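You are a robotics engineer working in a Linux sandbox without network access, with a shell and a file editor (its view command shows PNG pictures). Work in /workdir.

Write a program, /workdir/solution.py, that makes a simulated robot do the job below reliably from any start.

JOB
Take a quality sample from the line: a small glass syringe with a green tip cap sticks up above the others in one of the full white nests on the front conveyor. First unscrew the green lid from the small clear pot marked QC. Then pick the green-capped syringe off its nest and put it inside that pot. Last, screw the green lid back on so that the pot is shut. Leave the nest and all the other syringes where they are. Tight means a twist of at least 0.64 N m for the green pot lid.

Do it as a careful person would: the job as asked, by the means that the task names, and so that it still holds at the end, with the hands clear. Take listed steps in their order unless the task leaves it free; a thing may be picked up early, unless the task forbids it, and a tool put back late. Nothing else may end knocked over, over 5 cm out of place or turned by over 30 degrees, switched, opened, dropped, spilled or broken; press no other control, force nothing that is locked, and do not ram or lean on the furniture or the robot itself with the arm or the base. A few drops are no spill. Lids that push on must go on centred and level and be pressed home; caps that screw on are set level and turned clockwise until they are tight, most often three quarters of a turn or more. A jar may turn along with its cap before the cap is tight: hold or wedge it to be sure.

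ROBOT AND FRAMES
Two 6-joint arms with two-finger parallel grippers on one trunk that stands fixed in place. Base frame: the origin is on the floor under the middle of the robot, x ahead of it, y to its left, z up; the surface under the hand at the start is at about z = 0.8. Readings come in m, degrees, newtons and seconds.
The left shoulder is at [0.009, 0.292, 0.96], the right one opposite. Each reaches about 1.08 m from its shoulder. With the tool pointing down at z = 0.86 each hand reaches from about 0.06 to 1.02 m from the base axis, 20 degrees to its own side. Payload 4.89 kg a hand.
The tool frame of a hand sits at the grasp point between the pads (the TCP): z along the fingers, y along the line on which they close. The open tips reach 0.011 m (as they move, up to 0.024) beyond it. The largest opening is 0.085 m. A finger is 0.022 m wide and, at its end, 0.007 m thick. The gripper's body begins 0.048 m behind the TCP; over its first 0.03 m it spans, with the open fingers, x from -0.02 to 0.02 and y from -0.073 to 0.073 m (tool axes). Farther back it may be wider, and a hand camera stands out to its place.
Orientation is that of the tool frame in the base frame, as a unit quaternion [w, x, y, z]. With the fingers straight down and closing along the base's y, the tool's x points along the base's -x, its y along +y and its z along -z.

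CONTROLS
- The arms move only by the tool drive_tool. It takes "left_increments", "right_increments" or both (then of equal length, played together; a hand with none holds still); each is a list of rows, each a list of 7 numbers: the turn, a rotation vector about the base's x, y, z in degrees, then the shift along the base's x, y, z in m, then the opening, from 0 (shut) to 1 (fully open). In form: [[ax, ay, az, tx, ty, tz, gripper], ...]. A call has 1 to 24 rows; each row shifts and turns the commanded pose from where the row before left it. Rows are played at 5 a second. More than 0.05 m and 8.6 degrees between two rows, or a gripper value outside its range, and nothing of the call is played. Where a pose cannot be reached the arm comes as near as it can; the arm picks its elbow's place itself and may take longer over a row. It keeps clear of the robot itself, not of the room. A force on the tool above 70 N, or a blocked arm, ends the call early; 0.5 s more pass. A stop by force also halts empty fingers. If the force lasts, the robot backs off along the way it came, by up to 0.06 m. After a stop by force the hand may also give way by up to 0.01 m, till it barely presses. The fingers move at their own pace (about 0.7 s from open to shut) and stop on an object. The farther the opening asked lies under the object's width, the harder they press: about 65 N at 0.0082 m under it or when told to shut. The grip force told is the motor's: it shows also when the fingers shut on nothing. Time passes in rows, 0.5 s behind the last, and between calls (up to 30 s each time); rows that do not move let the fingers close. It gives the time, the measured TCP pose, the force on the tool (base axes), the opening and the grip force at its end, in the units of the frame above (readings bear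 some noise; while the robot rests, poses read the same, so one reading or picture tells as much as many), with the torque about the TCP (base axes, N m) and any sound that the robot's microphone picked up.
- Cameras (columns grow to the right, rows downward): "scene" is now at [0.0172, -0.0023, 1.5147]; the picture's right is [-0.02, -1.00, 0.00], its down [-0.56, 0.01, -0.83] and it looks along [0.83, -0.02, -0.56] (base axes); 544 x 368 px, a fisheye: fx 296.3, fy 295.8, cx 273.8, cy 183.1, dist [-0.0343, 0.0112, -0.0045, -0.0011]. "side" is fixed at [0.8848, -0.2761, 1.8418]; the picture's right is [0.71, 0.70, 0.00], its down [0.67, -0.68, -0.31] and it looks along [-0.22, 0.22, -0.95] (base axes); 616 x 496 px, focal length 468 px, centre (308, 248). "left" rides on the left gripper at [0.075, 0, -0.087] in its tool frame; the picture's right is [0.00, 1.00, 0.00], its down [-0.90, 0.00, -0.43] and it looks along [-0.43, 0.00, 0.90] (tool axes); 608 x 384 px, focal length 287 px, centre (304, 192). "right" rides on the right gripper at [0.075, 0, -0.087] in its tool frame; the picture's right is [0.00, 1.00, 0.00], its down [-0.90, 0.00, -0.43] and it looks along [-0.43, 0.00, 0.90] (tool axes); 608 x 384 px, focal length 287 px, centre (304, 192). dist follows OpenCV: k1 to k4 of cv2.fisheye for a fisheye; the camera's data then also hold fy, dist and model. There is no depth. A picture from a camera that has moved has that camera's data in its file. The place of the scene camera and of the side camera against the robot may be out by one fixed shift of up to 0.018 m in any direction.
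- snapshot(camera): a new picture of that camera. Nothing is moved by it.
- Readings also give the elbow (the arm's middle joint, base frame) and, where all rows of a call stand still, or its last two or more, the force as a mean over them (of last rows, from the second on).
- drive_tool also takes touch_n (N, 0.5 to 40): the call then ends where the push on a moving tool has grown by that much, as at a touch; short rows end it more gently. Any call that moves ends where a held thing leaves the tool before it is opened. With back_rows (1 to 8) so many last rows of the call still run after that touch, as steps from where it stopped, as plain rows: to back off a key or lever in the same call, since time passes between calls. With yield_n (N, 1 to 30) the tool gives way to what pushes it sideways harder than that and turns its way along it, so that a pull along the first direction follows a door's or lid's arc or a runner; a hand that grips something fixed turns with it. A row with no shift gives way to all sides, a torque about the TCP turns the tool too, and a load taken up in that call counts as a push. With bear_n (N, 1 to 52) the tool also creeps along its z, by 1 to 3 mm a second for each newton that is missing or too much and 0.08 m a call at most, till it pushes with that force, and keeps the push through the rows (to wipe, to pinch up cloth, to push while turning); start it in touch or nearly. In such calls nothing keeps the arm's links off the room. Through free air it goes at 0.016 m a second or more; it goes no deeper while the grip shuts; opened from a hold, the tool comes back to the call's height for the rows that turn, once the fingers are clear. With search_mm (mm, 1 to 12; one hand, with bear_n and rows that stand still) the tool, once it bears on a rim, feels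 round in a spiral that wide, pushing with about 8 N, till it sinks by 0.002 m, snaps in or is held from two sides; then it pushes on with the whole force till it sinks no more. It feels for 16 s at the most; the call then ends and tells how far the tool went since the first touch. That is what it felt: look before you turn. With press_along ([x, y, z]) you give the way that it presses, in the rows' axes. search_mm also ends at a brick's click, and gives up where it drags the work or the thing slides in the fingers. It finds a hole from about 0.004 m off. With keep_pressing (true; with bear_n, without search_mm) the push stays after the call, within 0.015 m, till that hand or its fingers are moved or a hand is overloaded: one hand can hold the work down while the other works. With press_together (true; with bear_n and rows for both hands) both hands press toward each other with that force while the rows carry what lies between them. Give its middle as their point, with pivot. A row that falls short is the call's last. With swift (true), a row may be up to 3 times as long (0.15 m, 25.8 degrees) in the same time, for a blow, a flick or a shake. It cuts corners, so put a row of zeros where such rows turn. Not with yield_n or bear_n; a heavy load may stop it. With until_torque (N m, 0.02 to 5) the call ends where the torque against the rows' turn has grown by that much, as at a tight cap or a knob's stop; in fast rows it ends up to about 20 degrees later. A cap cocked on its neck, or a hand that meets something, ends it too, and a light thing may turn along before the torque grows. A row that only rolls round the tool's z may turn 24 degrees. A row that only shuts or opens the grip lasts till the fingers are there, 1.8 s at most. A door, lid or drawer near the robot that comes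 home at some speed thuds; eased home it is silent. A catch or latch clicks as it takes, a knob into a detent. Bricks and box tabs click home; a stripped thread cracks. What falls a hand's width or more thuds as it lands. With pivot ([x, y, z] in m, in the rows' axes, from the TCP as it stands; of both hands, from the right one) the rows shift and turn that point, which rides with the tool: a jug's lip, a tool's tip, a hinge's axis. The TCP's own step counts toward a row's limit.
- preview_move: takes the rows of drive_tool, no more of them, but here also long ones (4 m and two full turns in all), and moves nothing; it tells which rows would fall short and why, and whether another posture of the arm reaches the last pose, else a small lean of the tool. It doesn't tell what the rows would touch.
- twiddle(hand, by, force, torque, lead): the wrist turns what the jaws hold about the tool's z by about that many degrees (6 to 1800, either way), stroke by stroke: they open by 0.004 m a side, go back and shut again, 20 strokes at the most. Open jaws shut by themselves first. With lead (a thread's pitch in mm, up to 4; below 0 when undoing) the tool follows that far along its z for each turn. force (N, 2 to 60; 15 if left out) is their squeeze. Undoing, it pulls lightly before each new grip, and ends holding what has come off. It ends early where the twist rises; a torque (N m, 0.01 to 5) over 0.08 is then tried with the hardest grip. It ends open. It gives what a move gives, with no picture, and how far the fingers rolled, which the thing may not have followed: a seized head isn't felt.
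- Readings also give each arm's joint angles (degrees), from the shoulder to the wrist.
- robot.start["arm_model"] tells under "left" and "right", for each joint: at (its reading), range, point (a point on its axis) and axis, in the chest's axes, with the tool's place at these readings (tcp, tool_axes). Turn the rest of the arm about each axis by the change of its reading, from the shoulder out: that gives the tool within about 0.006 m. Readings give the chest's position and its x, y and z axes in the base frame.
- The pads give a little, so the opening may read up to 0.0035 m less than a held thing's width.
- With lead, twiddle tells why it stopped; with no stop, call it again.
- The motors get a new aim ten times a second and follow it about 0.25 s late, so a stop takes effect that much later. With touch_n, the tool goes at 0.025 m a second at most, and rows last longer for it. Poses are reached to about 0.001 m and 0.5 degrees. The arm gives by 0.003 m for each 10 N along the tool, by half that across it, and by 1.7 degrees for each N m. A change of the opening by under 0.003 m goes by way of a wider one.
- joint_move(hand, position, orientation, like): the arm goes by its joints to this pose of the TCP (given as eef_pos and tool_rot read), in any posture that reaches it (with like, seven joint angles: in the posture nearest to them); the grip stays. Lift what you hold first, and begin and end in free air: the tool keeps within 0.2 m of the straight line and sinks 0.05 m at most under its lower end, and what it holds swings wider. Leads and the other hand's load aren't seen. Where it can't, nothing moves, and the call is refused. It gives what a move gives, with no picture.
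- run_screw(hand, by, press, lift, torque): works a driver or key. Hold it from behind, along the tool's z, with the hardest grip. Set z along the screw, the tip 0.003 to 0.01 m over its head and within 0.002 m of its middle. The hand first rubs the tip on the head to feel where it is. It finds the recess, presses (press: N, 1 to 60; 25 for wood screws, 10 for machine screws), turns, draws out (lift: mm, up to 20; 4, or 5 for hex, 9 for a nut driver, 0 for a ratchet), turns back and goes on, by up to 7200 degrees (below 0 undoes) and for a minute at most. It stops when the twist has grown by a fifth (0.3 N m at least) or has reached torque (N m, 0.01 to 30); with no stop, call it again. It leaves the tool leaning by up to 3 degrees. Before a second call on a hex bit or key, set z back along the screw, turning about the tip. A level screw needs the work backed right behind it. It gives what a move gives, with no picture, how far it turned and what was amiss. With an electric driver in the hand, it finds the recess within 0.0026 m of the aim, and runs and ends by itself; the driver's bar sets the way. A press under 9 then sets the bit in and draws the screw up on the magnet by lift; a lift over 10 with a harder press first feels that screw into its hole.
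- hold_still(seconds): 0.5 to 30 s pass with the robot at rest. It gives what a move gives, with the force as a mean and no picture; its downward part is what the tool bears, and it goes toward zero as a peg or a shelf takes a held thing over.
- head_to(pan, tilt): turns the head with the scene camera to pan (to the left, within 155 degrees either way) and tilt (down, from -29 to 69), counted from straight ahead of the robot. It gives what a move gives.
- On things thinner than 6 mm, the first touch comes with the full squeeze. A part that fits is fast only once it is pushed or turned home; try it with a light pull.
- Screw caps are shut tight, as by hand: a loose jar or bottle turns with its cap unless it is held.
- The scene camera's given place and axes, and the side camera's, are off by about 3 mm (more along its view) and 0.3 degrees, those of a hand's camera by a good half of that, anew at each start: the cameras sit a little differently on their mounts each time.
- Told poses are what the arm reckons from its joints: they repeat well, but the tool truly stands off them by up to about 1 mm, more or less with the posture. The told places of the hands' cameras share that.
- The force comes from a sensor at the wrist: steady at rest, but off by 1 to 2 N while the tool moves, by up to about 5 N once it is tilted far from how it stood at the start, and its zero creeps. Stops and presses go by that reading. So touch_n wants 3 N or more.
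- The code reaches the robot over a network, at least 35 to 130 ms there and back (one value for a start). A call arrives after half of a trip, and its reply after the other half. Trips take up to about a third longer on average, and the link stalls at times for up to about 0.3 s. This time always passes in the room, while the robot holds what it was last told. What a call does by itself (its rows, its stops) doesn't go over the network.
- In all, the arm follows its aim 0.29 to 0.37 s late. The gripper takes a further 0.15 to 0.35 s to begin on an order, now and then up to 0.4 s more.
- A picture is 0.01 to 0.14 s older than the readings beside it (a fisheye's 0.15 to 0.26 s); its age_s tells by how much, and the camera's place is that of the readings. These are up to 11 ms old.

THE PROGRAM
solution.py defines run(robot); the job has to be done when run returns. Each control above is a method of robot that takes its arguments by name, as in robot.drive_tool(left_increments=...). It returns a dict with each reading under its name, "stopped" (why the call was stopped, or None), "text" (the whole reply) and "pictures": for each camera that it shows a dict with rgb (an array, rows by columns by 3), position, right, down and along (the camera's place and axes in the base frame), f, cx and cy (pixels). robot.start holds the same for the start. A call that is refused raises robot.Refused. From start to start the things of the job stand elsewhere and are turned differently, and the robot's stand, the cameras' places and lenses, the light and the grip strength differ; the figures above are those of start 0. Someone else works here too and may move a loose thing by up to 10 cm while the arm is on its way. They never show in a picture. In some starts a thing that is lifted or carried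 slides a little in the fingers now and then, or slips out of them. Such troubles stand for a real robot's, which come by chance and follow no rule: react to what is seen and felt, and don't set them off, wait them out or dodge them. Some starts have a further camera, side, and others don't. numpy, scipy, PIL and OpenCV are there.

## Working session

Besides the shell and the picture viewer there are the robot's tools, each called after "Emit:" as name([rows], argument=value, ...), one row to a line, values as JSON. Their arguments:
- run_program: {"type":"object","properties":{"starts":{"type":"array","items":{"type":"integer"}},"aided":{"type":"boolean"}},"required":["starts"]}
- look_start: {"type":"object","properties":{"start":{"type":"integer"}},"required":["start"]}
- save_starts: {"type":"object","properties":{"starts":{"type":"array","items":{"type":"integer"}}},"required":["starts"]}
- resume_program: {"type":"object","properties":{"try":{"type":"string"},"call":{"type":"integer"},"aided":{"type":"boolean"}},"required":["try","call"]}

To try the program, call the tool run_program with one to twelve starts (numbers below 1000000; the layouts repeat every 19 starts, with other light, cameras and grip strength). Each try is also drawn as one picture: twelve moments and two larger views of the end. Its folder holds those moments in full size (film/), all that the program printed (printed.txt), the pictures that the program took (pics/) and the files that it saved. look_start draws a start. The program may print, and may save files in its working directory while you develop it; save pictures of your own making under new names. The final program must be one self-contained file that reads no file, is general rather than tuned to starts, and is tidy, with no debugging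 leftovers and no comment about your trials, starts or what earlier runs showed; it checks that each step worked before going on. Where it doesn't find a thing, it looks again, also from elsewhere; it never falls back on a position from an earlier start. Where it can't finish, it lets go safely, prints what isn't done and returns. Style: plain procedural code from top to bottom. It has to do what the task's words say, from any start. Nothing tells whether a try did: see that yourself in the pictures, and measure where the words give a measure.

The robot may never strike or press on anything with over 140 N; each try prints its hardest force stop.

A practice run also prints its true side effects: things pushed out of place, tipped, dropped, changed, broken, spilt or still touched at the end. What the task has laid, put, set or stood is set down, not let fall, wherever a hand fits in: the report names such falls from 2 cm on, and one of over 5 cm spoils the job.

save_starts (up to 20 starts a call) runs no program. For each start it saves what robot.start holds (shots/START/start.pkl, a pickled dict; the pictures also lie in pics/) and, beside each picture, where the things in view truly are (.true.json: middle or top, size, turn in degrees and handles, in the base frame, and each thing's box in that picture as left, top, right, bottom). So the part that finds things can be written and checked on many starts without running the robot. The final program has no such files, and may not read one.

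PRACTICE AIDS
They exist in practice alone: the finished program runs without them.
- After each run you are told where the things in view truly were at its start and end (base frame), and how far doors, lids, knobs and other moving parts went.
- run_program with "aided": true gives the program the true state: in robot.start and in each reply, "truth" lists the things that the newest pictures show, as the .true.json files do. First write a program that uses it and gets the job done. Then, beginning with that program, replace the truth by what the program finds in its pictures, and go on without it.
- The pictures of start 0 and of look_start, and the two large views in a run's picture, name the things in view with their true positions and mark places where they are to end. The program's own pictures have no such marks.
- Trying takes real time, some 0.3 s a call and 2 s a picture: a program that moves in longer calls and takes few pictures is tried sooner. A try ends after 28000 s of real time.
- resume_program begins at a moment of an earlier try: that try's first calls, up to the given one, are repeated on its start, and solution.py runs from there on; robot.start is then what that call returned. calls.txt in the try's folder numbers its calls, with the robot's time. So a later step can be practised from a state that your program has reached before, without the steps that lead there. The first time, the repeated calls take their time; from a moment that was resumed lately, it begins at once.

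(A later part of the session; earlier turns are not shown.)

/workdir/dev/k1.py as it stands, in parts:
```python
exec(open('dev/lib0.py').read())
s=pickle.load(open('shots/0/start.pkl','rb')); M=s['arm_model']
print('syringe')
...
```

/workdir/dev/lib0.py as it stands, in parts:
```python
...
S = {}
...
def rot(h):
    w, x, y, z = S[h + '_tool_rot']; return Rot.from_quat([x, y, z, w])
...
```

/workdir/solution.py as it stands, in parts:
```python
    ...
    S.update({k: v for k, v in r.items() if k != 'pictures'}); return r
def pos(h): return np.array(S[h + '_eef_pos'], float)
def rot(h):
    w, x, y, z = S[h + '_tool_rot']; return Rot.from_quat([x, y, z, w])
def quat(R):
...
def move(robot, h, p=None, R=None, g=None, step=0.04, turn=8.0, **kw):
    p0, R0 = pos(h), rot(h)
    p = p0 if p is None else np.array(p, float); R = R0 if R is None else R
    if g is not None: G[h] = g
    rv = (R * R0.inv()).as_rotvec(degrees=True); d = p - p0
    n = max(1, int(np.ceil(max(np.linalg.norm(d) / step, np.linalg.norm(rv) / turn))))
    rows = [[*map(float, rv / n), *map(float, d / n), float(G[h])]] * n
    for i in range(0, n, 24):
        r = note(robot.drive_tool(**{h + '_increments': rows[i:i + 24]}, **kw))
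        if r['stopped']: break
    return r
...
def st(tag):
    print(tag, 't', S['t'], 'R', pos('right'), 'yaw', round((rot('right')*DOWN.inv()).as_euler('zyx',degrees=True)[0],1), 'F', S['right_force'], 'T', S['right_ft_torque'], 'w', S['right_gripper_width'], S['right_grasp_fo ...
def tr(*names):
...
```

```bash
cd /workdir; cat > dev/vis.py <<'E'
TABLE=0.8; LID_RADIUS=0.0254; LID_HEIGHT=0.0152; SHUT_HEIGHT=0.0865
UP=np.array([0,0,1.0])
def project(pic, points):
    d = np.asarray(points, float) - pic["position"]
    x, y, z = d @ pic["right"], d @ pic["down"], d @ pic["along"]
    if pic.get("model") == "fisheye":
        r = np.maximum(np.hypot(x, y), 1e-9)
        angle = np.arctan2(r, z)
        scale = angle * np.polyval([*pic["dist"][::-1], 1], angle ** 2) / r
    else:
        scale = 1 / np.maximum(z, 1e-3)
    return np.stack([pic["cx"] + pic["f"] * x * scale, pic["cy"] + pic.get("fy", pic["f"]) * y * scale], -1) - 0.5
def ray(pic, pixel):
    x = (pixel[0] + 0.5 - pic["cx"]) / pic["f"]
    y = (pixel[1] + 0.5 - pic["cy"]) / pic.get("fy", pic["f"])
    z = 1.0
    if pic.get("model") == "fisheye":
        angle = r = max(np.hypot(x, y), 1e-9)
        for _ in range(8):
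            angle = r / np.polyval([*pic["dist"][::-1], 1], angle ** 2)
        z = r / np.tan(angle)
    d = x * pic["right"] + y * pic["down"] + z * pic["along"]
    return d / np.linalg.norm(d)
def at_height(pic, pixel, z):
    d = ray(pic, pixel)
    return pic["position"] + d * (z - pic["position"][2]) / min(d[2], -1e-3)
def balanced(pic):
    rgb = pic["rgb"].astype(np.float32)
    some = rgb[::4, ::4].reshape(-1, 3)
    some = some[(some.min(1) > 50) & (some.max(1) < 245)]
    if len(some) > 100:
        rgb /= np.median(some / some.mean(1, keepdims=True), axis=0)
    return cv2.GaussianBlur(rgb, (0, 0), 0.8)
def tint(pic, channel=1):
    rgb = balanced(pic)
    excess = rgb[..., channel] - np.delete(rgb, channel, 2).max(2)
    return excess, excess / (rgb[..., channel] + 25)
def circle(centre, radius):
    a = np.radians(np.arange(0, 360, 5))
    return centre + radius * np.stack([np.cos(a), np.sin(a), 0 * a], 1)
WAYS = circle(0, 1)[::2, :2]
def outline(excess, mask, thin):
    x, y, w, h = cv2.boundingRect(mask.astype(np.uint8))
    x0, y0 = max(x - 5, 0), max(y - 5, 0)
    box = np.s_[y0:y + h + 5, x0:x + w + 5]
    near = cv2.dilate(mask[box].astype(np.uint8), np.ones((3, 3)))
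    level = excess[box] / np.maximum(cv2.dilate(excess[box], np.ones((5, 5))), 8) * near
    fine = (cv2.resize(level, None, fx=3, fy=3) > 0.45).astype(np.uint8)
    k = int(3 * thin) | 1
    fine = cv2.morphologyEx(fine, cv2.MORPH_CLOSE, np.ones((5, 5)))
    fine = cv2.morphologyEx(fine, cv2.MORPH_OPEN, cv2.getStructuringElement(cv2.MORPH_ELLIPSE, (k, k)))
    found = cv2.findContours(fine, cv2.RETR_EXTERNAL, cv2.CHAIN_APPROX_NONE)[0]
    if not found: return None
    return (max(found, key=cv2.contourArea)[:, 0] - 1) / 3 + [x0, y0]
def lid_misfit(pic, edge, top):
    upper = (project(pic, circle(top, LID_RADIUS)) @ WAYS.T).max(0)
    lower = (project(pic, circle(top - LID_HEIGHT * UP, LID_RADIUS)) @ WAYS.T).max(0)
    scale = np.linalg.norm(top - pic["position"]) / pic["f"]
    return ((edge @ WAYS.T).max(0) - np.maximum(upper, lower)) * scale, upper >= lower
def lids_in(pic, z, channel=1):
    excess, share = tint(pic, channel)
    count, labels, stats, middles = cv2.connectedComponentsWithStats((share > 0.12).astype(np.uint8))
    out = []
    for i in range(1, count):
        guess = at_height(pic, middles[i], z - LID_HEIGHT / 2)
        px = pic["f"] / np.linalg.norm(guess - pic["position"])
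        if not 0.3 < stats[i, 4] / (np.pi * (LID_RADIUS * px) ** 2) < 4 or stats[i,4]<40: continue
        edge = outline(excess, labels == i, 0.007 * px)
        if edge is None: continue
        guess[2] = z
        use = lid_misfit(pic, edge, guess)[1]
        xy = guess[:2]
        for loss in ('soft_l1','cauchy'):
            xy = least_squares(lambda v: 1e3 * lid_misfit(pic, edge, np.r_[v, z])[0][use], xy, loss=loss, f_scale=0.5, x_scale=1e-3).x
        m = lid_misfit(pic, edge, np.r_[xy, z])[0]
        out.append(dict(top=np.r_[xy, z], edge=edge, use=use, pic=pic, m=m))
    return out
E
cat > dev/c2.py <<'E'
exec(open('dev/lib0.py').read()); exec(open('dev/vis.py').read())
import glob, json, time
obs=[]
for f in ['003_start0/'+n for n in 'l1 l2 l3 ra0 ra1 ra2 rb0 rb1 rb2 rc rd'.split()]+['002_start0/h1l','006_start0/tz','006_start0/j1']:
    pic,s=pickle.load(open(f'runs/{f}.pkl','rb')); S.update(s); t=time.time()
    for l in lids_in(pic,0.8865):
        print(f,l['top'],(1e3*l['m'][l['use']]).mean().round(2),(1e3*l['m'][l['use']]).std().round(2),(1e3*l['m']).min().round(1),(1e3*l['m']).max().round(1),round(time.time()-t,2))
        if '/r' in f and 'rd' not in f: obs.append((l,rot('right')))
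def f(v):
    return np.concatenate([1e3*lid_misfit(dict(l['pic'],position=l['pic']['position']+R.apply(v[2:5])),l['edge'],np.r_[v[:2],.8865])[0][l['use']] for l,R in obs])
r=least_squares(f,[.59,-.044,0,0,0],x_scale=1e-3); print(r.x,r.fun.std())
for i in list(range(19))+list(range(100,120)):
    s=pickle.load(open(f'shots/{i}/start.pkl','rb'))
    T={t['name']:t for f in glob.glob(f'shots/{i}/pics/*.true.json') for t in json.load(open(f))['things']}
    print(i,[(c,(1e3*(l['top'][:2]-T['quality sample pot']['centre'][:2])).round(1).tolist(),float(np.abs(1e3*l['m'][l['use']]).mean().round(1)),float(np.abs(1e3*l['m']).max().round(1))) for c in ('scene','left','right') for l in lids_in(s['pictures'][c],.8865)])
E
python3 dev/c2.py
```

```text
003_start0/l1 [ 0.591  -0.0428  0.8865] -0.08 0.14 -0.3 3.7 0.04
003_start0/l2 [ 0.5907 -0.0422  0.8865] -0.22 0.17 -0.5 2.0 0.1
003_start0/l3 [ 0.5908 -0.0427  0.8865] -0.16 0.15 -0.4 2.1 0.1
003_start0/ra0 [ 0.5906 -0.0433  0.8865] -0.06 0.18 -0.5 1.0 0.03
003_start0/ra1 [ 0.5903 -0.045   0.8865] 0.01 0.09 -0.6 0.7 0.03
003_start0/ra2 [ 0.589  -0.0457  0.8865] -0.03 0.11 -0.5 1.0 0.03
003_start0/rb0 [ 0.591  -0.0438  0.8865] -0.16 0.23 -0.6 1.1 0.04
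003_start0/rb1 [ 0.5904 -0.0455  0.8865] -0.04 0.08 -0.2 1.2 0.04
003_start0/rb2 [ 0.5886 -0.0462  0.8865] -0.17 0.24 -0.5 0.9 0.03
003_start0/rc [ 0.5887 -0.0468  0.8865] -0.23 0.3 -0.9 0.9 0.03
003_start0/rd [ 0.5845 -0.0449  0.8865] 4.71 4.82 -3.5 12.5 0.05
002_start0/h1l [ 0.5907 -0.0422  0.8865] -0.1 0.22 -0.4 1.9 0.02
006_start0/tz [ 0.5917 -0.0437  0.8865] -0.02 0.14 -0.3 4.2 0.03
[ 0.5886 -0.0439 -0.0011  0.0007 -0.0014] 0.19950019490095297
0 [('scene', [235.7, 1174.3], 8.0, 55.0), ('scene', [162.7, 1076.7], 3.7, 26.0), ('scene', [115.1, 974.7], 0.5, 10.0), ('scene', [-1.4, 6.7], 0.2, 3.3), ('left', [-2.4, -1.8], 0.2, 1.0), ('right', [4.1, -53.2], 5.3, 69.9)]
1 [('scene', [235.8, 1026.2], 11.5, 74.3), ('scene', [118.3, 828.8], 0.8, 7.8), ('scene', [-4.7, 0.4], 0.2, 2.7), ('left', [2.5, -1.3], 0.2, 1.2), ('right', [1.4, -1.7], 0.4, 1.0)]
2 [('scene', [7.0, 6.9], 0.3, 1.5), ('left', [2.3, 2.0], 0.3, 1.5), ('right', [1.0, 0.7], 0.2, 2.3)]
3 [('scene', [255.9, 1249.3], 9.2, 57.8), ('scene', [180.9, 1148.3], 4.7, 29.9), ('scene', [137.6, 1050.8], 1.2, 4.0), ('scene', [9.8, -1.6], 0.3, 2.7), ('left', [-3.1, -0.4], 0.1, 3.5), ('right', [2.6, 1.5], 0.1, 1.3)]
4 [('scene', [11.6, 4.3], 0.2, 3.6), ('left', [2.2, 18.7], 5.8, 28.0), ('right', [-1.4, -1.9], 0.2, 0.9)]
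5 [('scene', [247.1, 1219.9], 7.9, 50.7), ('scene', [22.1, -7.3], 0.4, 2.6), ('left', [-1.4, -1.0], 0.2, 1.9), ('right', [0.6, -5.6], 0.3, 1.4)]
6 [('scene', [345.2, 1044.6], 4.7, 13.3), ('scene', [286.8, 887.5], 1.7, 5.0), ('scene', [14.6, 2.0], 0.2, 2.1), ('left', [-2.8, 1.9], 0.1, 1.1), ('right', [4.8, -24.6], 6.3, 30.4)]
7 [('scene', [10.4, 11.9], 0.2, 3.6), ('left', [-0.4, -3.8], 0.2, 1.5), ('right', [0.4, -1.3], 0.3, 1.9)]
8 [('scene', [-0.3, 5.2], 0.2, 3.1), ('left', [-0.2, -0.8], 0.9, 5.2), ('left', [94.0, 609.0], 8.3, 57.8), ('right', [-0.7, -1.5], 0.3, 2.4)]
9 [('scene', [250.6, 1140.8], 2.4, 43.0), ('scene', [182.8, 1042.7], 4.5, 34.7), ('scene', [129.3, 941.1], 0.8, 12.6), ('scene', [15.7, 1.1], 0.4, 2.6), ('left', [-3.6, 1.0], 0.2, 1.3), ('right', [0.2, -9.8], 4.8, 14.0)]
10 [('scene', [396.3, 1058.4], 6.8, 48.0), ('scene', [296.1, 872.4], 2.0, 9.8), ('scene', [12.1, 2.5], 0.2, 2.0), ('left', [0.4, 2.2], 0.2, 1.5), ('right', [17.2, -0.1], 9.6, 24.6)]
11 [('scene', [198.3, 979.3], 1.0, 4.9), ('scene', [132.2, 831.0], 0.8, 4.8), ('scene', [6.8, -6.4], 0.2, 1.4), ('left', [-3.3, 4.1], 0.2, 2.3), ('right', [-2.1, 1.4], 0.2, 3.2)]
12 [('scene', [11.5, 5.8], 0.2, 3.0), ('scene', [237.4, 1034.0], 3.8, 55.3), ('scene', [161.8, 934.7], 4.0, 26.9), ('scene', [120.8, 835.6], 0.9, 8.3), ('left', [-1.6, 1.0], 0.4, 1.1), ('right', [-2.1, -2.3], 0.2, 1.7)]
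13 [('scene', [228.0, 1082.6], 6.3, 46.0), ('scene', [121.8, 896.0], 1.3, 4.7), ('scene', [-3.0, -3.7], 0.2, 2.0), ('left', [-1.9, 3.0], 0.3, 1.0), ('right', [1.3, 2.4], 0.2, 3.3)]
14 [('scene', [10.6, -2.9], 0.3, 2.0), ('left', [-3.4, 1.5], 3.9, 19.4), ('right', [1.1, 1.7], 0.1, 4.9)]
15 [('scene', [-1.4, 1.8], 0.2, 3.3), ('left', [0.6, 2.5], 0.5, 1.3), ('right', [0.3, 0.1], 0.2, 2.3)]
16 [('scene', [12.5, -4.5], 0.2, 3.4), ('left', [-1.3, 1.0], 0.2, 1.9), ('left', [237.9, 667.5], 9.5, 65.6), ('right', [-0.0, 0.3], 0.2, 3.4)]
17 [('scene', [264.6, 1248.5], 8.3, 52.5), ('scene', [146.3, 1049.8], 0.7, 5.4), ('scene', [15.2, -4.2], 0.3, 2.9), ('left', [-2.0, -0.2], 0.2, 2.3), ('right', [-0.7, 0.3], 0.2, 2.5)]
18 [('scene', [11.3, -5.9], 0.3, 2.4), ('left', [-0.1, 4.5], 0.8, 6.0), ('right', [2.7, -1.6], 0.2, 3.3)]
100 [('scene', [250.1, 1240.9], 8.7, 49.1), ('scene', [136.6, 1042.3], 0.7, 8.8), ('scene', [15.8, 2.8], 0.3, 1.1), ('left', [-2.1, 5.5], 0.3, 1.0), ('right', [-0.0, -5.8], 0.4, 1.6)]
101 [('scene', [11.6, 11.4], 0.2, 3.3), ('left', [0.9, 1.0], 0.2, 1.8), ('left', [215.8, 670.0], 8.6, 57.2), ('right', [-1.1, -0.4], 0.1, 1.8)]
102 [('scene', [244.1, 1141.6], 7.5, 41.2), ('scene', [128.6, 939.9], 1.1, 9.7), ('scene', [6.6, 4.6], 0.2, 2.2), ('left', [-1.0, 0.6], 0.3, 1.3), ('right', [1.4, -0.5], 0.2, 1.9)]
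103 [('scene', [250.4, 1014.0], 9.3, 53.4), ('scene', [180.9, 918.3], 4.7, 26.0), ('scene', [138.9, 820.6], 1.2, 4.4), ('scene', [10.7, 6.7], 0.1, 2.4), ('left', [0.8, -2.3], 0.1, 2.5), ('left', [81.3, 602.8], 8.3, 55.2), ('right', [-2.1, -2.8], 0.4, 1.8)]
104 [('scene', [238.0, 1120.4], 8.8, 49.0), ('scene', [124.7, 925.1], 0.7, 8.0), ('scene', [9.6, -10.1], 0.3, 3.8), ('left', [1.0, -0.1], 0.2, 1.1), ('right', [1.5, 2.7], 0.1, 2.6)]
105 [('scene', [-3.1, -5.2], 0.2, 2.4), ('left', [-1.5, 2.4], 0.2, 1.0), ('right', [1.2, -10.4], 4.4, 13.6)]
106 [('scene', [5.2, 1.1], 0.2, 2.8), ('left', [-1.8, 0.9], 0.2, 1.2), ('right', [-0.6, -2.7], 0.2, 2.6)]
107 [('scene', [12.8, 0.6], 0.3, 2.0), ('left', [-1.4, 3.3], 0.3, 1.4), ('left', [90.3, 648.7], 10.5, 56.5), ('right', [2.9, 3.3], 0.1, 3.3)]
108 [('scene', [3.4, 0.0], 0.2, 2.2), ('left', [-1.8, 0.0], 0.2, 2.0), ('left', [78.4, 702.9], 10.1, 58.1), ('right', [0.6, -2.6], 0.2, 2.1)]
109 [('scene', [399.5, 1090.8], 7.0, 54.8), ('scene', [273.8, 883.0], 1.4, 11.6), ('scene', [12.4, 10.6], 0.2, 2.2), ('left', [-3.0, -1.5], 0.2, 1.2), ('right', [2.0, -1.1], 0.3, 3.1)]
110 [('scene', [230.4, 1225.9], 5.1, 54.3), ('scene', [115.4, 1032.9], 2.1, 13.6), ('scene', [3.6, 9.8], 0.2, 2.6), ('left', [1.7, 4.4], 0.3, 1.5), ('right', [0.0, -0.7], 0.3, 1.8)]
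111 [('scene', [297.1, 876.2], 1.4, 6.8), ('scene', [11.7, -9.5], 0.3, 3.9), ('left', [-2.0, -0.9], 0.2, 1.4), ('right', [2.4, -0.2], 0.3, 2.0)]
112 [('scene', [249.7, 1250.1], 7.6, 51.7), ('scene', [179.8, 1158.7], 4.8, 31.2), ('scene', [136.8, 1055.7], 1.4, 5.8), ('scene', [16.3, 0.9], 0.3, 3.2), ('left', [-4.5, 3.4], 0.3, 1.4), ('right', [0.8, 3.0], 0.2, 2.3)]
113 [('scene', [375.8, 1074.6], 7.7, 46.9), ('scene', [259.0, 874.1], 0.9, 9.8), ('scene', [8.8, -1.8], 0.3, 2.6), ('left', [-2.7, 1.2], 0.3, 1.2), ('left', [211.6, 665.5], 10.1, 62.2), ('right', [-1.2, -3.7], 0.2, 2.0)]
114 [('scene', [1.7, 3.1], 0.4, 3.2), ('scene', [237.1, 1159.4], 5.2, 55.1), ('scene', [115.2, 955.2], 1.4, 8.8), ('left', [-2.3, 3.7], 0.3, 1.4), ('right', [-0.8, -2.0], 0.2, 1.1)]
115 [('scene', [0.2, -1.1], 0.2, 1.3), ('left', [-2.1, 1.8], 0.4, 2.8), ('right', [-0.1, -2.2], 0.5, 1.9)]
116 [('scene', [16.5, -0.2], 0.2, 3.3), ('left', [1.4, 1.7], 0.2, 1.5), ('right', [-0.4, -1.9], 0.3, 1.2)]
117 [('scene', [10.5, 7.7], 0.4, 2.2), ('left', [-0.1, -1.9], 0.1, 2.5), ('right', [-0.1, -0.0], 0.2, 2.0)]
118 [('scene', [236.2, 1161.6], 8.2, 53.2), ('scene', [120.7, 960.2], 1.2, 7.8), ('scene', [5.5, -0.5], 0.3, 3.6), ('left', [1.0, 1.8], 0.3, 0.9)]
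119 [('scene', [5.6, 1.4], 0.3, 2.4), ('left', [-2.8, -1.3], 0.1, 1.6), ('right', [-1.2, -0.3], 0.1, 3.4)]
```

```bash
cd /workdir; cat > dev/sol.py <<'E'
"""Take a quality sample: open the QC pot, put the green-capped syringe in, screw the pot shut.

The left hand holds the pot on the bench from the side. The right hand works from above.
Lengths are in metres and angles in degrees, in the base frame.
"""
import cv2
import numpy as np
from scipy.optimize import least_squares
from scipy.spatial.transform import Rotation

UP = np.array([0.0, 0.0, 1.0])
BENCH = 0.8

LID_RADIUS = 0.0254
LID_HEIGHT = 0.0152
SHUT_HEIGHT = 0.0865
RIM_HEIGHT = 0.083
PITCH = 0.0038
TWIST = 0.95

CAP_RADIUS = 0.0046
CAP_LENGTH = 0.021
CAP_TO_FLANGE = 0.052

FULL_OPENING = 0.085
LID_OPENING = 0.066
LID_GRIP = 0.008
STROKE = 90
HOLD_LEAN = -70

now = {}


class Trouble(Exception):
    """A step that cannot be finished."""


def note(reply):
    now.update(reply)
    return reply


def tcp(hand):
    return np.array(now[hand + "_eef_pos"], float)


def attitude(hand):
    return Rotation.from_quat(np.roll(now[hand + "_tool_rot"], -1))


def width(hand):
    return now[hand + "_gripper_width"]


def tool(yaw, lean=0.0):
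    return Rotation.from_euler("ZY", [yaw, 180 - lean], degrees=True)


def heading(yaw):
    return np.array([np.cos(np.radians(yaw)), np.sin(np.radians(yaw)), 0.0])


def bearing(hand, place):
    d = place - np.array(now["arm_model"][hand]["point"][0])
    return np.degrees(np.arctan2(d[1], d[0]))


def at(place, z):
    return np.array([place[0], place[1], z])


def apart(a, b):
    return np.hypot(a[0] - b[0], a[1] - b[1])


def drive(robot, hand, steps, **options):
    rows = [[*map(float, step), float(now[hand + "_opening"] / FULL_OPENING)] for step in steps]
    for i in range(0, len(rows), 24):
        reply = note(robot.drive_tool(**{hand + "_increments": rows[i:i + 24]}, **options))
        if reply["stopped"]:
            return reply["stopped"]
    return None


def move(robot, hand, place, yaw=None, lean=None, step=0.035, **options):
    old = now[hand + "_angles"]
    new = np.array([old[0] if yaw is None else yaw, old[1] if lean is None else lean], float)
    shift = place - tcp(hand)
    count = int(max(np.linalg.norm(shift) / step, np.linalg.norm(new - old) / 7)) + 1
    turns = [attitude(hand)] + [tool(*(old + (new - old) * (i + 1) / count)) for i in range(count)]
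    steps = [[*(b * a.inv()).as_rotvec(degrees=True), *shift / count] for a, b in zip(turns, turns[1:])]
    stop = drive(robot, hand, steps, **options)
    note_angles(hand, (old[0] + new[0]) / 2)
    return stop


def note_angles(hand, about):
    x, y, z = attitude(hand).as_matrix().T
    yaw = np.degrees(np.arctan2(-y[0], y[1]))
    now[hand + "_angles"] = np.array([about + (yaw - about + 180) % 360 - 180, np.degrees(np.arctan2(-x[2], -z[2]))])


def go(robot, hand, place, yaw=None, lean=None, step=0.035):
    stop = move(robot, hand, place, yaw, lean, step)
    if np.linalg.norm(tcp(hand) - place) > 0.006:
        raise Trouble(f"the {hand} hand did not get to {np.round(place, 3)}: {stop or 'out of reach'}")


def feel(robot, hand, place, force=4, step=0.001):
    return move(robot, hand, place, step=step, touch_n=force)


def grip(robot, hand, opening):
    now[hand + "_opening"] = opening
    drive(robot, hand, np.zeros((3, 6)))


def rest(robot):
    note(robot.hold_still(seconds=0.6))


def screw(robot, angle, step, **options):
    count = int(np.ceil(abs(angle) / step))
    stop = drive(robot, "right", [[0, 0, angle / count, 0, 0, PITCH * angle / count / 360]] * count, **options)
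    note_angles("right", now["right_angles"][0])
    return stop


def look(robot, camera):
    pic = dict(note(robot.snapshot(camera=camera))["pictures"][camera])
    if camera == "right":
        pic["position"] = pic["position"] + attitude("right").apply(now["camera_shift"])
    return pic


def project(pic, points):
    d = np.asarray(points, float) - pic["position"]
    x, y, z = d @ pic["right"], d @ pic["down"], d @ pic["along"]
    if pic.get("model") == "fisheye":
        r = np.maximum(np.hypot(x, y), 1e-9)
        angle = np.arctan2(r, z)
        scale = angle * np.polyval([*pic["dist"][::-1], 1], angle ** 2) / r
    else:
        scale = 1 / np.maximum(z, 1e-3)
    return np.stack([pic["cx"] + pic["f"] * x * scale, pic["cy"] + pic.get("fy", pic["f"]) * y * scale], -1) - 0.5


def ray(pic, pixel):
    x = (pixel[0] + 0.5 - pic["cx"]) / pic["f"]
    y = (pixel[1] + 0.5 - pic["cy"]) / pic.get("fy", pic["f"])
    z = 1.0
    if pic.get("model") == "fisheye":
        angle = r = max(np.hypot(x, y), 1e-9)
        for _ in range(8):
            angle = r / np.polyval([*pic["dist"][::-1], 1], angle ** 2)
        z = r / np.tan(angle)
    d = x * pic["right"] + y * pic["down"] + z * pic["along"]
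    return d / np.linalg.norm(d)


def at_height(pic, pixel, z):
    d = ray(pic, pixel)
    return pic["position"] + d * (z - pic["position"][2]) / min(d[2], -1e-3)


def pixel_size(pic, place):
    return np.linalg.norm(place - pic["position"]) / pic["f"]


def blobs(pic, channel=1, least=0.11):
    rgb = pic["rgb"].astype(np.float32)
    grey = rgb[::4, ::4].reshape(-1, 3)
    grey = grey[(grey.min(1) > 50) & (grey.max(1) < 245) & (grey.min(1) > 0.7 * grey.max(1))]
    if len(grey) > 100:
        rgb /= np.median(grey / grey.mean(1, keepdims=True), axis=0)
    rgb = cv2.GaussianBlur(rgb, (0, 0), 0.8)
    excess = rgb[..., channel] - np.delete(rgb, channel, 2).max(2)
    mask = (excess > least * (rgb[..., channel] + 25)) & (excess > 9)
    count, labels, stats, middles = cv2.connectedComponentsWithStats(mask.astype(np.uint8))
    return [{"pic": pic, "excess": excess, "mask": (labels == i).astype(np.uint8), "middle": middles[i],
             "area": stats[i, 4]} for i in range(1, count) if stats[i, 4] >= 12]


def outline(blob, thin):
    x, y, w, h = cv2.boundingRect(blob["mask"])
    x0, y0 = max(x - 5, 0), max(y - 5, 0)
    box = np.s_[y0:y + h + 5, x0:x + w + 5]
    excess = blob["excess"][box]
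    level = excess / np.maximum(cv2.dilate(excess, np.ones((5, 5))), 8) * cv2.dilate(blob["mask"][box], np.ones((3, 3)))
    fine = (cv2.resize(level, None, fx=3, fy=3) > 0.45).astype(np.uint8)
    size = int(3 * thin) | 1
    fine = cv2.morphologyEx(fine, cv2.MORPH_CLOSE, np.ones((5, 5)))
    fine = cv2.morphologyEx(fine, cv2.MORPH_OPEN, cv2.getStructuringElement(cv2.MORPH_ELLIPSE, (size, size)))
    found = cv2.findContours(fine, cv2.RETR_EXTERNAL, cv2.CHAIN_APPROX_NONE)[0]
    return (max(found, key=cv2.contourArea)[:, 0] - 1) / 3 + [x0, y0] if found else None


def circle(centre, radius):
    a = np.radians(np.arange(0, 360, 5))
    return centre + radius * np.stack([np.cos(a), np.sin(a), 0 * a], 1)


def extents(pixels):
    return (pixels @ circle(0, 1)[::2, :2].T).max(0)


def fit_lid(blob, z):
    pic = blob["pic"]
    guess = at(at_height(pic, blob["middle"], z - LID_HEIGHT / 2), z)
    size = pixel_size(pic, guess)
    if not 0.4 < blob["area"] * size ** 2 / (np.pi * LID_RADIUS ** 2) < 4:
        return None
    edge = outline(blob, 0.007 / size)
    if edge is None:
        return None
    seen = extents(edge)

    def ring(top, drop=0.0):
        return extents(project(pic, circle(top - drop * UP, LID_RADIUS)))

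    upper = ring(guess) >= ring(guess, LID_HEIGHT)

    def misfit(top):
        return np.r_[(seen - ring(top))[upper], (top[2] - z) / 0.01]

    top = least_squares(misfit, guess, loss="soft_l1", f_scale=0.7, x_scale=1e-3).x
    off = np.abs(seen - np.maximum(ring(top), ring(top, LID_HEIGHT))) * size
    return top if off[upper].mean() < 0.001 and off.max() < 0.008 and abs(top[2] - z) < 0.025 else None


def find_lid(pic, z, near, within, channel=1):
    tops = [top for top in (fit_lid(blob, z) for blob in blobs(pic, channel)) if top is not None]
    return min((top for top in tops if apart(top, near) < within), key=lambda top: apart(top, near), default=None)


def cap_sized(blob, place):
    return 0.2 < blob["area"] * pixel_size(blob["pic"], place) ** 2 / (2 * CAP_RADIUS * CAP_LENGTH) < 2.6


def caps_in(one, two):
    found = []
    others = blobs(two)
    for a in blobs(one):
        for b in others:
            u, v = ray(one, a["middle"]), ray(two, b["middle"])
            s, t = np.linalg.lstsq(np.c_[u, -v], two["position"] - one["position"], rcond=None)[0]
            p, q = one["position"] + s * u, two["position"] + t * v
            if min(s, t) > 0.05 and np.linalg.norm(p - q) < 0.005 and cap_sized(a, p) and cap_sized(b, q):
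                found.append((p + q) / 2)
    return found


def cap_near(pic, place, within):
    found = []
    for blob in blobs(pic):
        seen = pic["position"] + ray(pic, blob["middle"]) * np.linalg.norm(place - pic["position"])
        if cap_sized(blob, seen) and np.linalg.norm(seen - place) < within:
            found.append(seen)
    return min(found, key=lambda seen: np.linalg.norm(seen - place), default=None)


def find_pot(robot):
    for pan, tilt in ((0, 48), (20, 55), (-20, 55), (0, 35)):
        note(robot.head_to(pan=pan, tilt=tilt))
        top = find_lid(look(robot, "scene"), BENCH + SHUT_HEIGHT, (0.55, 0.0), 0.42)
        if top is not None:
            return at(top, BENCH + SHUT_HEIGHT)
    raise Trouble("the pot with the green lid is not to be seen")


def hold_pot(robot):
    top = find_pot(robot)
    for attempt in range(5):
        yaw = bearing("left", top) + 165
        back = heading(yaw)
        if attempt == 0:
            note(robot.joint_move(hand="left", position=(top + 0.17 * back + 0.13 * UP).tolist(),
                                  orientation=np.roll(tool(yaw, HOLD_LEAN).as_quat(), 1).tolist(),
                                  like=[15, 0, 0, 125, 20, -55, -10]))
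            note_angles("left", yaw)
        else:
            go(robot, "left", top + 0.17 * back + 0.07 * UP, yaw)
        for gap, height in ((0.15, 0.04), (0.10, -0.04), (0.06, -0.047), (0.007, -0.047)):
            go(robot, "left", top + gap * back + height * UP, step=0.02)
            old, top = top, find_lid(look(robot, "left"), top[2], top, 0.2)
            if top is None or apart(top, old) > max(0.006, gap / 4):
                break
        else:
            grip(robot, "left", 0.0)
            top = find_lid(look(robot, "left"), top[2], top, 0.02)
            if top is not None and 0.054 < width("left") < 0.064:
                return {"top": top, "yaw": yaw, "shut": top}
            grip(robot, "left", FULL_OPENING)
        go(robot, "left", tcp("left") + max(0.06 - gap, 0) * back)
        go(robot, "left", at(tcp("left"), old[2] + 0.07))
        if top is None:
            go(robot, "left", old + 0.2 * back + 0.1 * UP)
            top = find_pot(robot)
    raise Trouble("the left hand could not take hold of the pot")


def grip_lid_centred(robot):
    rest(robot)
    free = np.array(now["right_force"])
    grip(robot, "right", 0.0)
    across = attitude("right").apply([0, 1, 0])
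    for _ in range(5):
        rest(robot)
        push = (now["right_force"] - free) @ across
        if abs(push) < 0.8:
            break
        drive(robot, "right", [[0, 0, 0, *np.clip(push * 0.0003, -0.003, 0.003) * across]])
    if not has_lid():
        raise Trouble("the right hand did not get hold of the lid")
    return across


def has_lid():
    return 0.045 < width("right") < 0.054


def gauge_pot(robot, pot):
    go(robot, "right", pot["top"] + 0.16 * UP, pot["yaw"], 0)
    go(robot, "right", pot["top"] + 0.04 * UP)
    seen = find_lid(look(robot, "right"), pot["top"][2], pot["top"], 0.015)
    if seen is None:
        raise Trouble("the right hand's camera does not see the lid on the pot")
    grip(robot, "right", 0.015)
    if not feel(robot, "right", seen + 0.012 * UP):
        raise Trouble("the lid is not felt where it is seen")
    top = at(seen, tcp("right")[2] - 0.0243)
    go(robot, "right", top + 0.03 * UP)
    grip(robot, "right", LID_OPENING)
    for side in (1, -1):
        go(robot, "right", top + LID_GRIP * UP, pot["yaw"] + side * STROKE / 2)
        across = grip_lid_centred(robot)
        top = top + ((tcp("right") - top) @ across) * across
        grip(robot, "right", LID_OPENING)
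    now["camera_shift"] = tool(pot["yaw"]).inv().apply(top - seen)
    pot["top"] = top
    pot["bench"] = top[2] - SHUT_HEIGHT


def unscrew(robot, pot):
    for stroke in range(9):
        rise = min(stroke * PITCH * STROKE / 360, 0.003)
        go(robot, "right", pot["top"] + (LID_GRIP + rise) * UP, pot["yaw"] - STROKE / 2)
        grip(robot, "right", 0.0)
        if not has_lid():
            raise Trouble("the right hand did not get hold of the lid")
        screw(robot, STROKE, 4 if stroke == 0 else 7.5)
        if stroke >= 2 and not feel(robot, "right", tcp("right") + 0.02 * UP):
            return
        grip(robot, "right", LID_OPENING)
    raise Trouble("the lid does not come off")


def free_spot(robot, pot):
    wanted = at(pot["top"] + [0.01, -0.17, 0], pot["top"][2] - SHUT_HEIGHT)
    go(robot, "right", wanted + [0, -0.03, 0.3], 90, 0)
    pic = look(robot, "right")
    dx, dy = np.meshgrid(np.arange(-0.12, 0.2, 0.002), np.arange(-0.18, 0.17, 0.002))
    places = wanted + np.stack([dx, dy, 0 * dx], -1)
    plan = cv2.remap(cv2.GaussianBlur(pic["rgb"].astype(np.float32), (0, 0), 1.5),
                     project(pic, places).astype(np.float32), None, cv2.INTER_LINEAR)
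    edges = (cv2.morphologyEx(plan, cv2.MORPH_GRADIENT, np.ones((3, 3))) / (plan + 30)).max(2) > 0.09
    room = 0.002 * cv2.distanceTransform((~edges & (plan.min(2) > 50)).astype(np.uint8), cv2.DIST_L2, 5)
    score = np.minimum(room, 0.08) - 0.2 * np.hypot(dx, dy) - (dx < -0.01) - (dx > 0.1) - (dy > 0.06)
    best = np.unravel_index(score.argmax(), score.shape)
    if room[best] < 0.035:
        raise Trouble("there is no free place for the lid")
    return places[best]


def set_lid_down(robot, spot):
    go(robot, "right", at(spot, tcp("right")[2]), 90, step=0.025)
    go(robot, "right", spot + (LID_HEIGHT + LID_GRIP + 0.012) * UP, step=0.02)
    if not feel(robot, "right", spot + LID_HEIGHT * UP):
        raise Trouble("the bench is not felt under the lid")
    grip(robot, "right", LID_OPENING)
    go(robot, "right", spot + 0.2 * UP)


def find_syringe(robot):
    grip(robot, "right", FULL_OPENING)
    pics = []
    for place, yaw in (((0.76, -0.2, 1.12), 20), ((0.76, -0.04, 1.12), 10), ((0.72, 0.1, 1.14), 10),
                       ((0.82, -0.28, 1.14), 30)):
        go(robot, "right", np.array(place), yaw, 20)
        pics.append(look(robot, "right"))
        for earlier in pics[:-1]:
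            for cap in caps_in(earlier, pics[-1]):
                if cap[2] > BENCH + 0.1 and 0.7 < cap[0] < 1.2 and abs(cap[1]) < 0.45:
                    return cap
    raise Trouble("the green-capped syringe is not to be seen")


def has_syringe():
    return 0.006 < width("right") < 0.02


def pick_syringe(robot):
    for _ in range(4):
        cap = find_syringe(robot)
        yaw, lean = bearing("right", cap) - 5, 30
        along, across = tool(yaw, lean).apply([[0, 0, 1], [0, 1, 0]])
        flange = cap + CAP_TO_FLANGE * UP
        pics = []
        for side in (-1, 1):
            go(robot, "right", flange - 0.07 * along + 0.05 * side * across, yaw, lean)
            pics.append(look(robot, "right"))
        cap = next((c for c in caps_in(*pics) if np.linalg.norm(c - cap) < 0.02), None)
        if cap is None:
            continue
        flange = cap + CAP_TO_FLANGE * UP
        now["right_opening"] = 0.04
        for gap in (0.05, 0.012):
            go(robot, "right", flange - gap * along, step=0.015)
            if cap_near(look(robot, "right"), cap, 0.004) is None:
                break
        else:
            grip(robot, "right", 0.0)
            if has_syringe():
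                go(robot, "right", tcp("right") + 0.025 * UP, step=0.01)
                return lean
            grip(robot, "right", 0.04)
        go(robot, "right", flange - 0.09 * along)
    raise Trouble("the syringe could not be picked")


def put_in_pot(robot, pot, lean):
    rim = at(pot["top"], pot["bench"] + RIM_HEIGHT)
    flange = np.array([0, 0, 0.012])
    tip = flange + 0.063 * np.array([np.sin(np.radians(lean)), 0, np.cos(np.radians(lean))])
    turn = tool(pot["yaw"], lean - 15)
    over = rim - turn.apply(tip)
    go(robot, "right", at(over, tcp("right")[2]), pot["yaw"], lean - 15, step=0.025)
    look(robot, "right")
    go(robot, "right", over - 0.005 * UP, step=0.015)
    go(robot, "right", rim - turn.apply([0, 0, 0.02]) + 0.016 * UP, step=0.008)
    feel(robot, "right", tcp("right") - 0.022 * UP)
    drive(robot, "right", [[0, 0, 0, 0, 0, 0.0015]])
    grip(robot, "right", width("right") + 0.007)
    go(robot, "right", rim + 0.14 * UP, lean=0)
    look(robot, "left")


def pick_lid(robot, pot, spot):
    top = spot + LID_HEIGHT * UP
    now["right_opening"] = FULL_OPENING
    for _ in range(5):
        for height in (0.2, 0.04):
            go(robot, "right", top + height * UP, 90)
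            old, top = top, find_lid(look(robot, "right"), top[2], top, 0.3)
            if top is None:
                raise Trouble("the lid is not to be seen")
            top[2] = old[2]
            if apart(old, top) > 0.01:
                break
        else:
            now["right_opening"] = LID_OPENING
            go(robot, "right", top + 0.03 * UP)
            go(robot, "right", top + LID_GRIP * UP, step=0.008)
            grip(robot, "right", 0.0)
            if has_lid():
                look(robot, "right")
                return
            grip(robot, "right", FULL_OPENING)
    raise Trouble("the lid could not be picked up")


def seat_lid(robot, pot):
    over = pot["top"] + (LID_GRIP + 0.026) * UP
    go(robot, "right", at(tcp("right"), over[2]), step=0.02)
    go(robot, "right", over, pot["yaw"] + STROKE / 2, step=0.025)
    look(robot, "right")
    feel(robot, "right", pot["top"] + (LID_GRIP - 0.003) * UP)
    grip(robot, "right", LID_OPENING)
    look(robot, "left")


def screw_shut(robot, pot):
    turned = 0
    for _ in range(8):
        start = pot["yaw"] + STROKE / 2
        go(robot, "right", pot["top"] + (LID_GRIP + max(0.003 - PITCH * turned / 360, 0.001)) * UP, start)
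        rest(robot)
        zero = now["right_ft_torque"][2]
        grip(robot, "right", 0.0)
        if screw(robot, -STROKE, 4, until_torque=0.3):
            for _ in range(14):
                rest(robot)
                if now["right_ft_torque"][2] - zero > TWIST:
                    grip(robot, "right", LID_OPENING)
                    return
                screw(robot, -2.5, 1.5)
        turned += start - now["right_angles"][0]
        grip(robot, "right", LID_OPENING)
    raise Trouble("the lid does not get tight")


def run(robot):
    now.clear()
    note(robot.start)
    now.update(left_opening=FULL_OPENING, right_opening=FULL_OPENING, camera_shift=np.zeros(3))
    note_angles("left", 0)
    note_angles("right", 0)
    try:
        go(robot, "right", np.array([0.55, -0.33, 1.14]))
        pot = hold_pot(robot)
        spot = free_spot(robot, pot)
        gauge_pot(robot, pot)
        spot[2] = pot["bench"]
        unscrew(robot, pot)
        set_lid_down(robot, spot)
        look(robot, "left")
        lean = pick_syringe(robot)
        put_in_pot(robot, pot, lean)
        pick_lid(robot, pot, spot)
        seat_lid(robot, pot)
        screw_shut(robot, pot)
        go(robot, "right", pot["top"] + 0.18 * UP)
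        find_lid(look(robot, "left"), pot["shut"][2], pot["shut"], 0.02)
        grip(robot, "left", FULL_OPENING)
        go(robot, "left", tcp("left") + 0.1 * heading(pot["yaw"]) + 0.02 * UP)
        look(robot, "left")
    except Trouble as why:
        print("Not done:", why)
E
cat > dev/wrap.py <<'E'


# ---- practice logging wrapper
import functools, traceback
np.set_printoptions(precision=4, suppress=True, linewidth=250)
_log = []
def _short(v):
    if isinstance(v, dict): return {k: _short(x) for k, x in v.items() if k in ('top', 'yaw', 'shut', 'bench', 'cap', 'axis', 'spot')}
    if isinstance(v, (list, tuple)): return [_short(x) for x in v]
    if isinstance(v, np.ndarray): return v.round(4).tolist() if v.size < 10 else v.shape
    if isinstance(v, (float, np.floating)): return round(float(v), 4)
    if isinstance(v, _Proxy): return ''
    return v
class _Proxy:
    def __init__(s, r): s._r = r; s.start = r.start; s.Refused = r.Refused; s.n = 0; s.last = {}; s.ev = []
    def __getattr__(s, name):
        f = getattr(s._r, name)
        def g(**kw):
            s.n += 1
            r = f(**kw)
            if name == 'preview_move':
                _log.append(f'{s.n} preview {r["text"]}'); return r
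            h = 'left' if 'left_increments' in kw or kw.get('hand') == 'left' else 'right'
            extra = [l for l in r['text'].split('\n') if not l.startswith(('left_', 'right_', 'chest', 'head', 't:', 'right joints', 'left joints', 'taken'))]
            if name == 'snapshot':
                _log.append(f'{s.n} snap {kw["camera"]}')
                for t in r.get('truth') or []:
                    if t['name'] in ('quality sample pot', 'green pot lid', 'green capped syringe', 'reject pot', 'steel tray'):
                        v = (t['centre'], t.get('yaw'), t.get('tilt'))
                        if s.last.get(t['name']) != v: _log.append(f'      TRUE {t["name"]} {v}')
                        s.last[t['name']] = v
            else:
                x, y, z = Rotation.from_quat(np.roll(r[h + '_tool_rot'], -1)).as_matrix().T
                _log.append(f"{s.n} t{r['t']} {name[:5]} {h[0]} {r[h+'_eef_pos']} y{np.degrees(np.arctan2(-y[0], y[1])):.1f} l{np.degrees(np.arctan2(-x[2], -z[2])):.1f} F{r[h+'_force']} Tz{r[h+'_ft_torque'][2]} w{r[h+'_gripper_width']} g{r[h+'_grasp_force']} {[e[:110] for e in extra] or ''}")
                s.ev += [f'{s.n}:{e[:130]}' for e in extra if 'as was asked' not in e and 'amount asked' not in e and 'held still' not in e]
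            return r
        return g
def _traced(f):
    @functools.wraps(f)
    def g(*a, **k):
        step = bool(a) and isinstance(a[0], _Proxy)
        if step: _log.append(f'>>> {f.__name__} {_short(a[1:])}')
        r = f(*a, **k)
        _log.append(f'   <<< {f.__name__} = {_short(r)}' + (f' shift {now["camera_shift"]}' if f.__name__ == 'gauge_pot' else ''))
        return r
    return g
for _n in TRACE:
    if _n in globals(): globals()[_n] = _traced(globals()[_n])
_run = globals().get('_test', run)
def run(robot):
    p = _Proxy(robot)
    try:
        _run(p)
    except Exception:
        print(traceback.format_exc()[-900:])
    print('EVENTS', p.ev)
    open('log.txt', 'w').write('\n'.join(_log) + '\n')
E
cat > dev/build.sh <<'E'
#!/bin/bash
cd /workdir
{ cat dev/sol.py; [ -n "$1" ] && cat $1; python3 - <<'P'
import re
names=re.findall(r'^def (\w+)\((\w*)',open('dev/sol.py').read(),re.M)
print('TRACE =',[n for n,a in names if (a=='robot' and n not in 'drive move go feel grip rest screw look run carry'.split()) or n in 'find_lid caps_in cap_near'.split()+open('dev/trace.txt').read().split()])
P
cat dev/wrap.py; } > solution.py; python3 -c "import solution"
E
touch dev/trace.txt; chmod +x dev/build.sh; dev/build.sh
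```

```text
(no output)
```

Emit:
run_program(starts=[1], aided=true)

```text
start 1: the program ran to its end; ended at 202 s after 124 calls; force stops 0; side effects: none; picture: runs/009_start1/film.png
truly, at the start (base frame, m): quality sample pot middle [0.54, 0.103, 0.841], turned -90.0 degrees; green capped syringe middle [0.876, -0.085, 0.948], turned -90.0 degrees; front right syringe nest middle [0.926, -0.085, 0.906], turned -90.0 degrees; red pot lid middle [0.665, -0.027, 0.879], turned -90.0 degrees; green pot lid middle [0.54, 0.103, 0.879], turned -90.0 degrees; reject pot middle [0.665, -0.027, 0.841], turned -90.0 degrees; syringe middle [0.833, -0.145, 0.884], turned -90.0 degrees; syringe middle [0.833, -0.111, 0.884], turned -90.0 degrees; blue sample rack middle [0.675, 0.37, 0.817], turned -90.0 degrees; syringe middle [0.833, -0.077, 0.884], turned -90.0 degrees; syringe middle [0.843, -0.128, 0.884], turned -90.0 degrees; syringe middle [0.843, -0.163, 0.884], turned -90.0 degrees; syringe middle [0.843, -0.094, 0.884], turned -90.0 degrees; syringe middle [0.833, -0.042, 0.884], turned -90.0 degrees; syringe middle [0.853, -0.145, 0.884], turned -90.0 degrees; syringe middle [0.843, -0.059, 0.884], turned -90.0 degrees
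truly, at the end (base frame, m): quality sample pot middle [0.541, 0.103, 0.841], turned -92.0 degrees; green capped syringe middle [0.541, 0.104, 0.835], turned 32.0 degrees; front right syringe nest middle [0.926, -0.085, 0.906], turned -90.0 degrees; green pot lid middle [0.541, 0.103, 0.879], turned -82.0 degrees; steel tray middle [0.672, 0.173, 0.809], turned -88.0 degrees; red pot lid middle [0.665, -0.027, 0.879], turned -90.0 degrees; blue sample rack middle [0.675, 0.37, 0.817], turned -90.0 degrees; reject pot middle [0.665, -0.027, 0.841], turned -90.0 degrees; syringe middle [0.833, 0.164, 0.884], turned -90.0 degrees; syringe middle [0.843, 0.147, 0.884], turned -90.0 degrees; syringe middle [0.833, 0.199, 0.884], turned -90.0 degrees; syringe middle [0.843, 0.181, 0.884], turned -90.0 degrees; syringe middle [0.833, -0.008, 0.884], turned -90.0 degrees; syringe middle [0.853, 0.164, 0.884], turned -90.0 degrees; syringe middle [0.833, 0.233, 0.884], turned -90.0 degrees; syringe middle [0.843, 0.216, 0.884], turned -90.0 degrees
truly, parts that move: red emergency stop button slides from 0 (shut) to 7 (open) mm: 0 at the start, 0 to 0 on the way, 0 at the end; row lifter switch turns from -45 (shut) to 45 (open) degrees: 45 at the start, 45 to 45 on the way, 45 at the end; blue reset button slides from 0 (shut) to 4 (open) mm: -0 at the start, -0 to -0 on the way, -0 at the end; nest stops switch turns from -45 (shut) to 45 (open) degrees: -45 at the start, -45 to -45 on the way, -45 at the end
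EVENTS []
```

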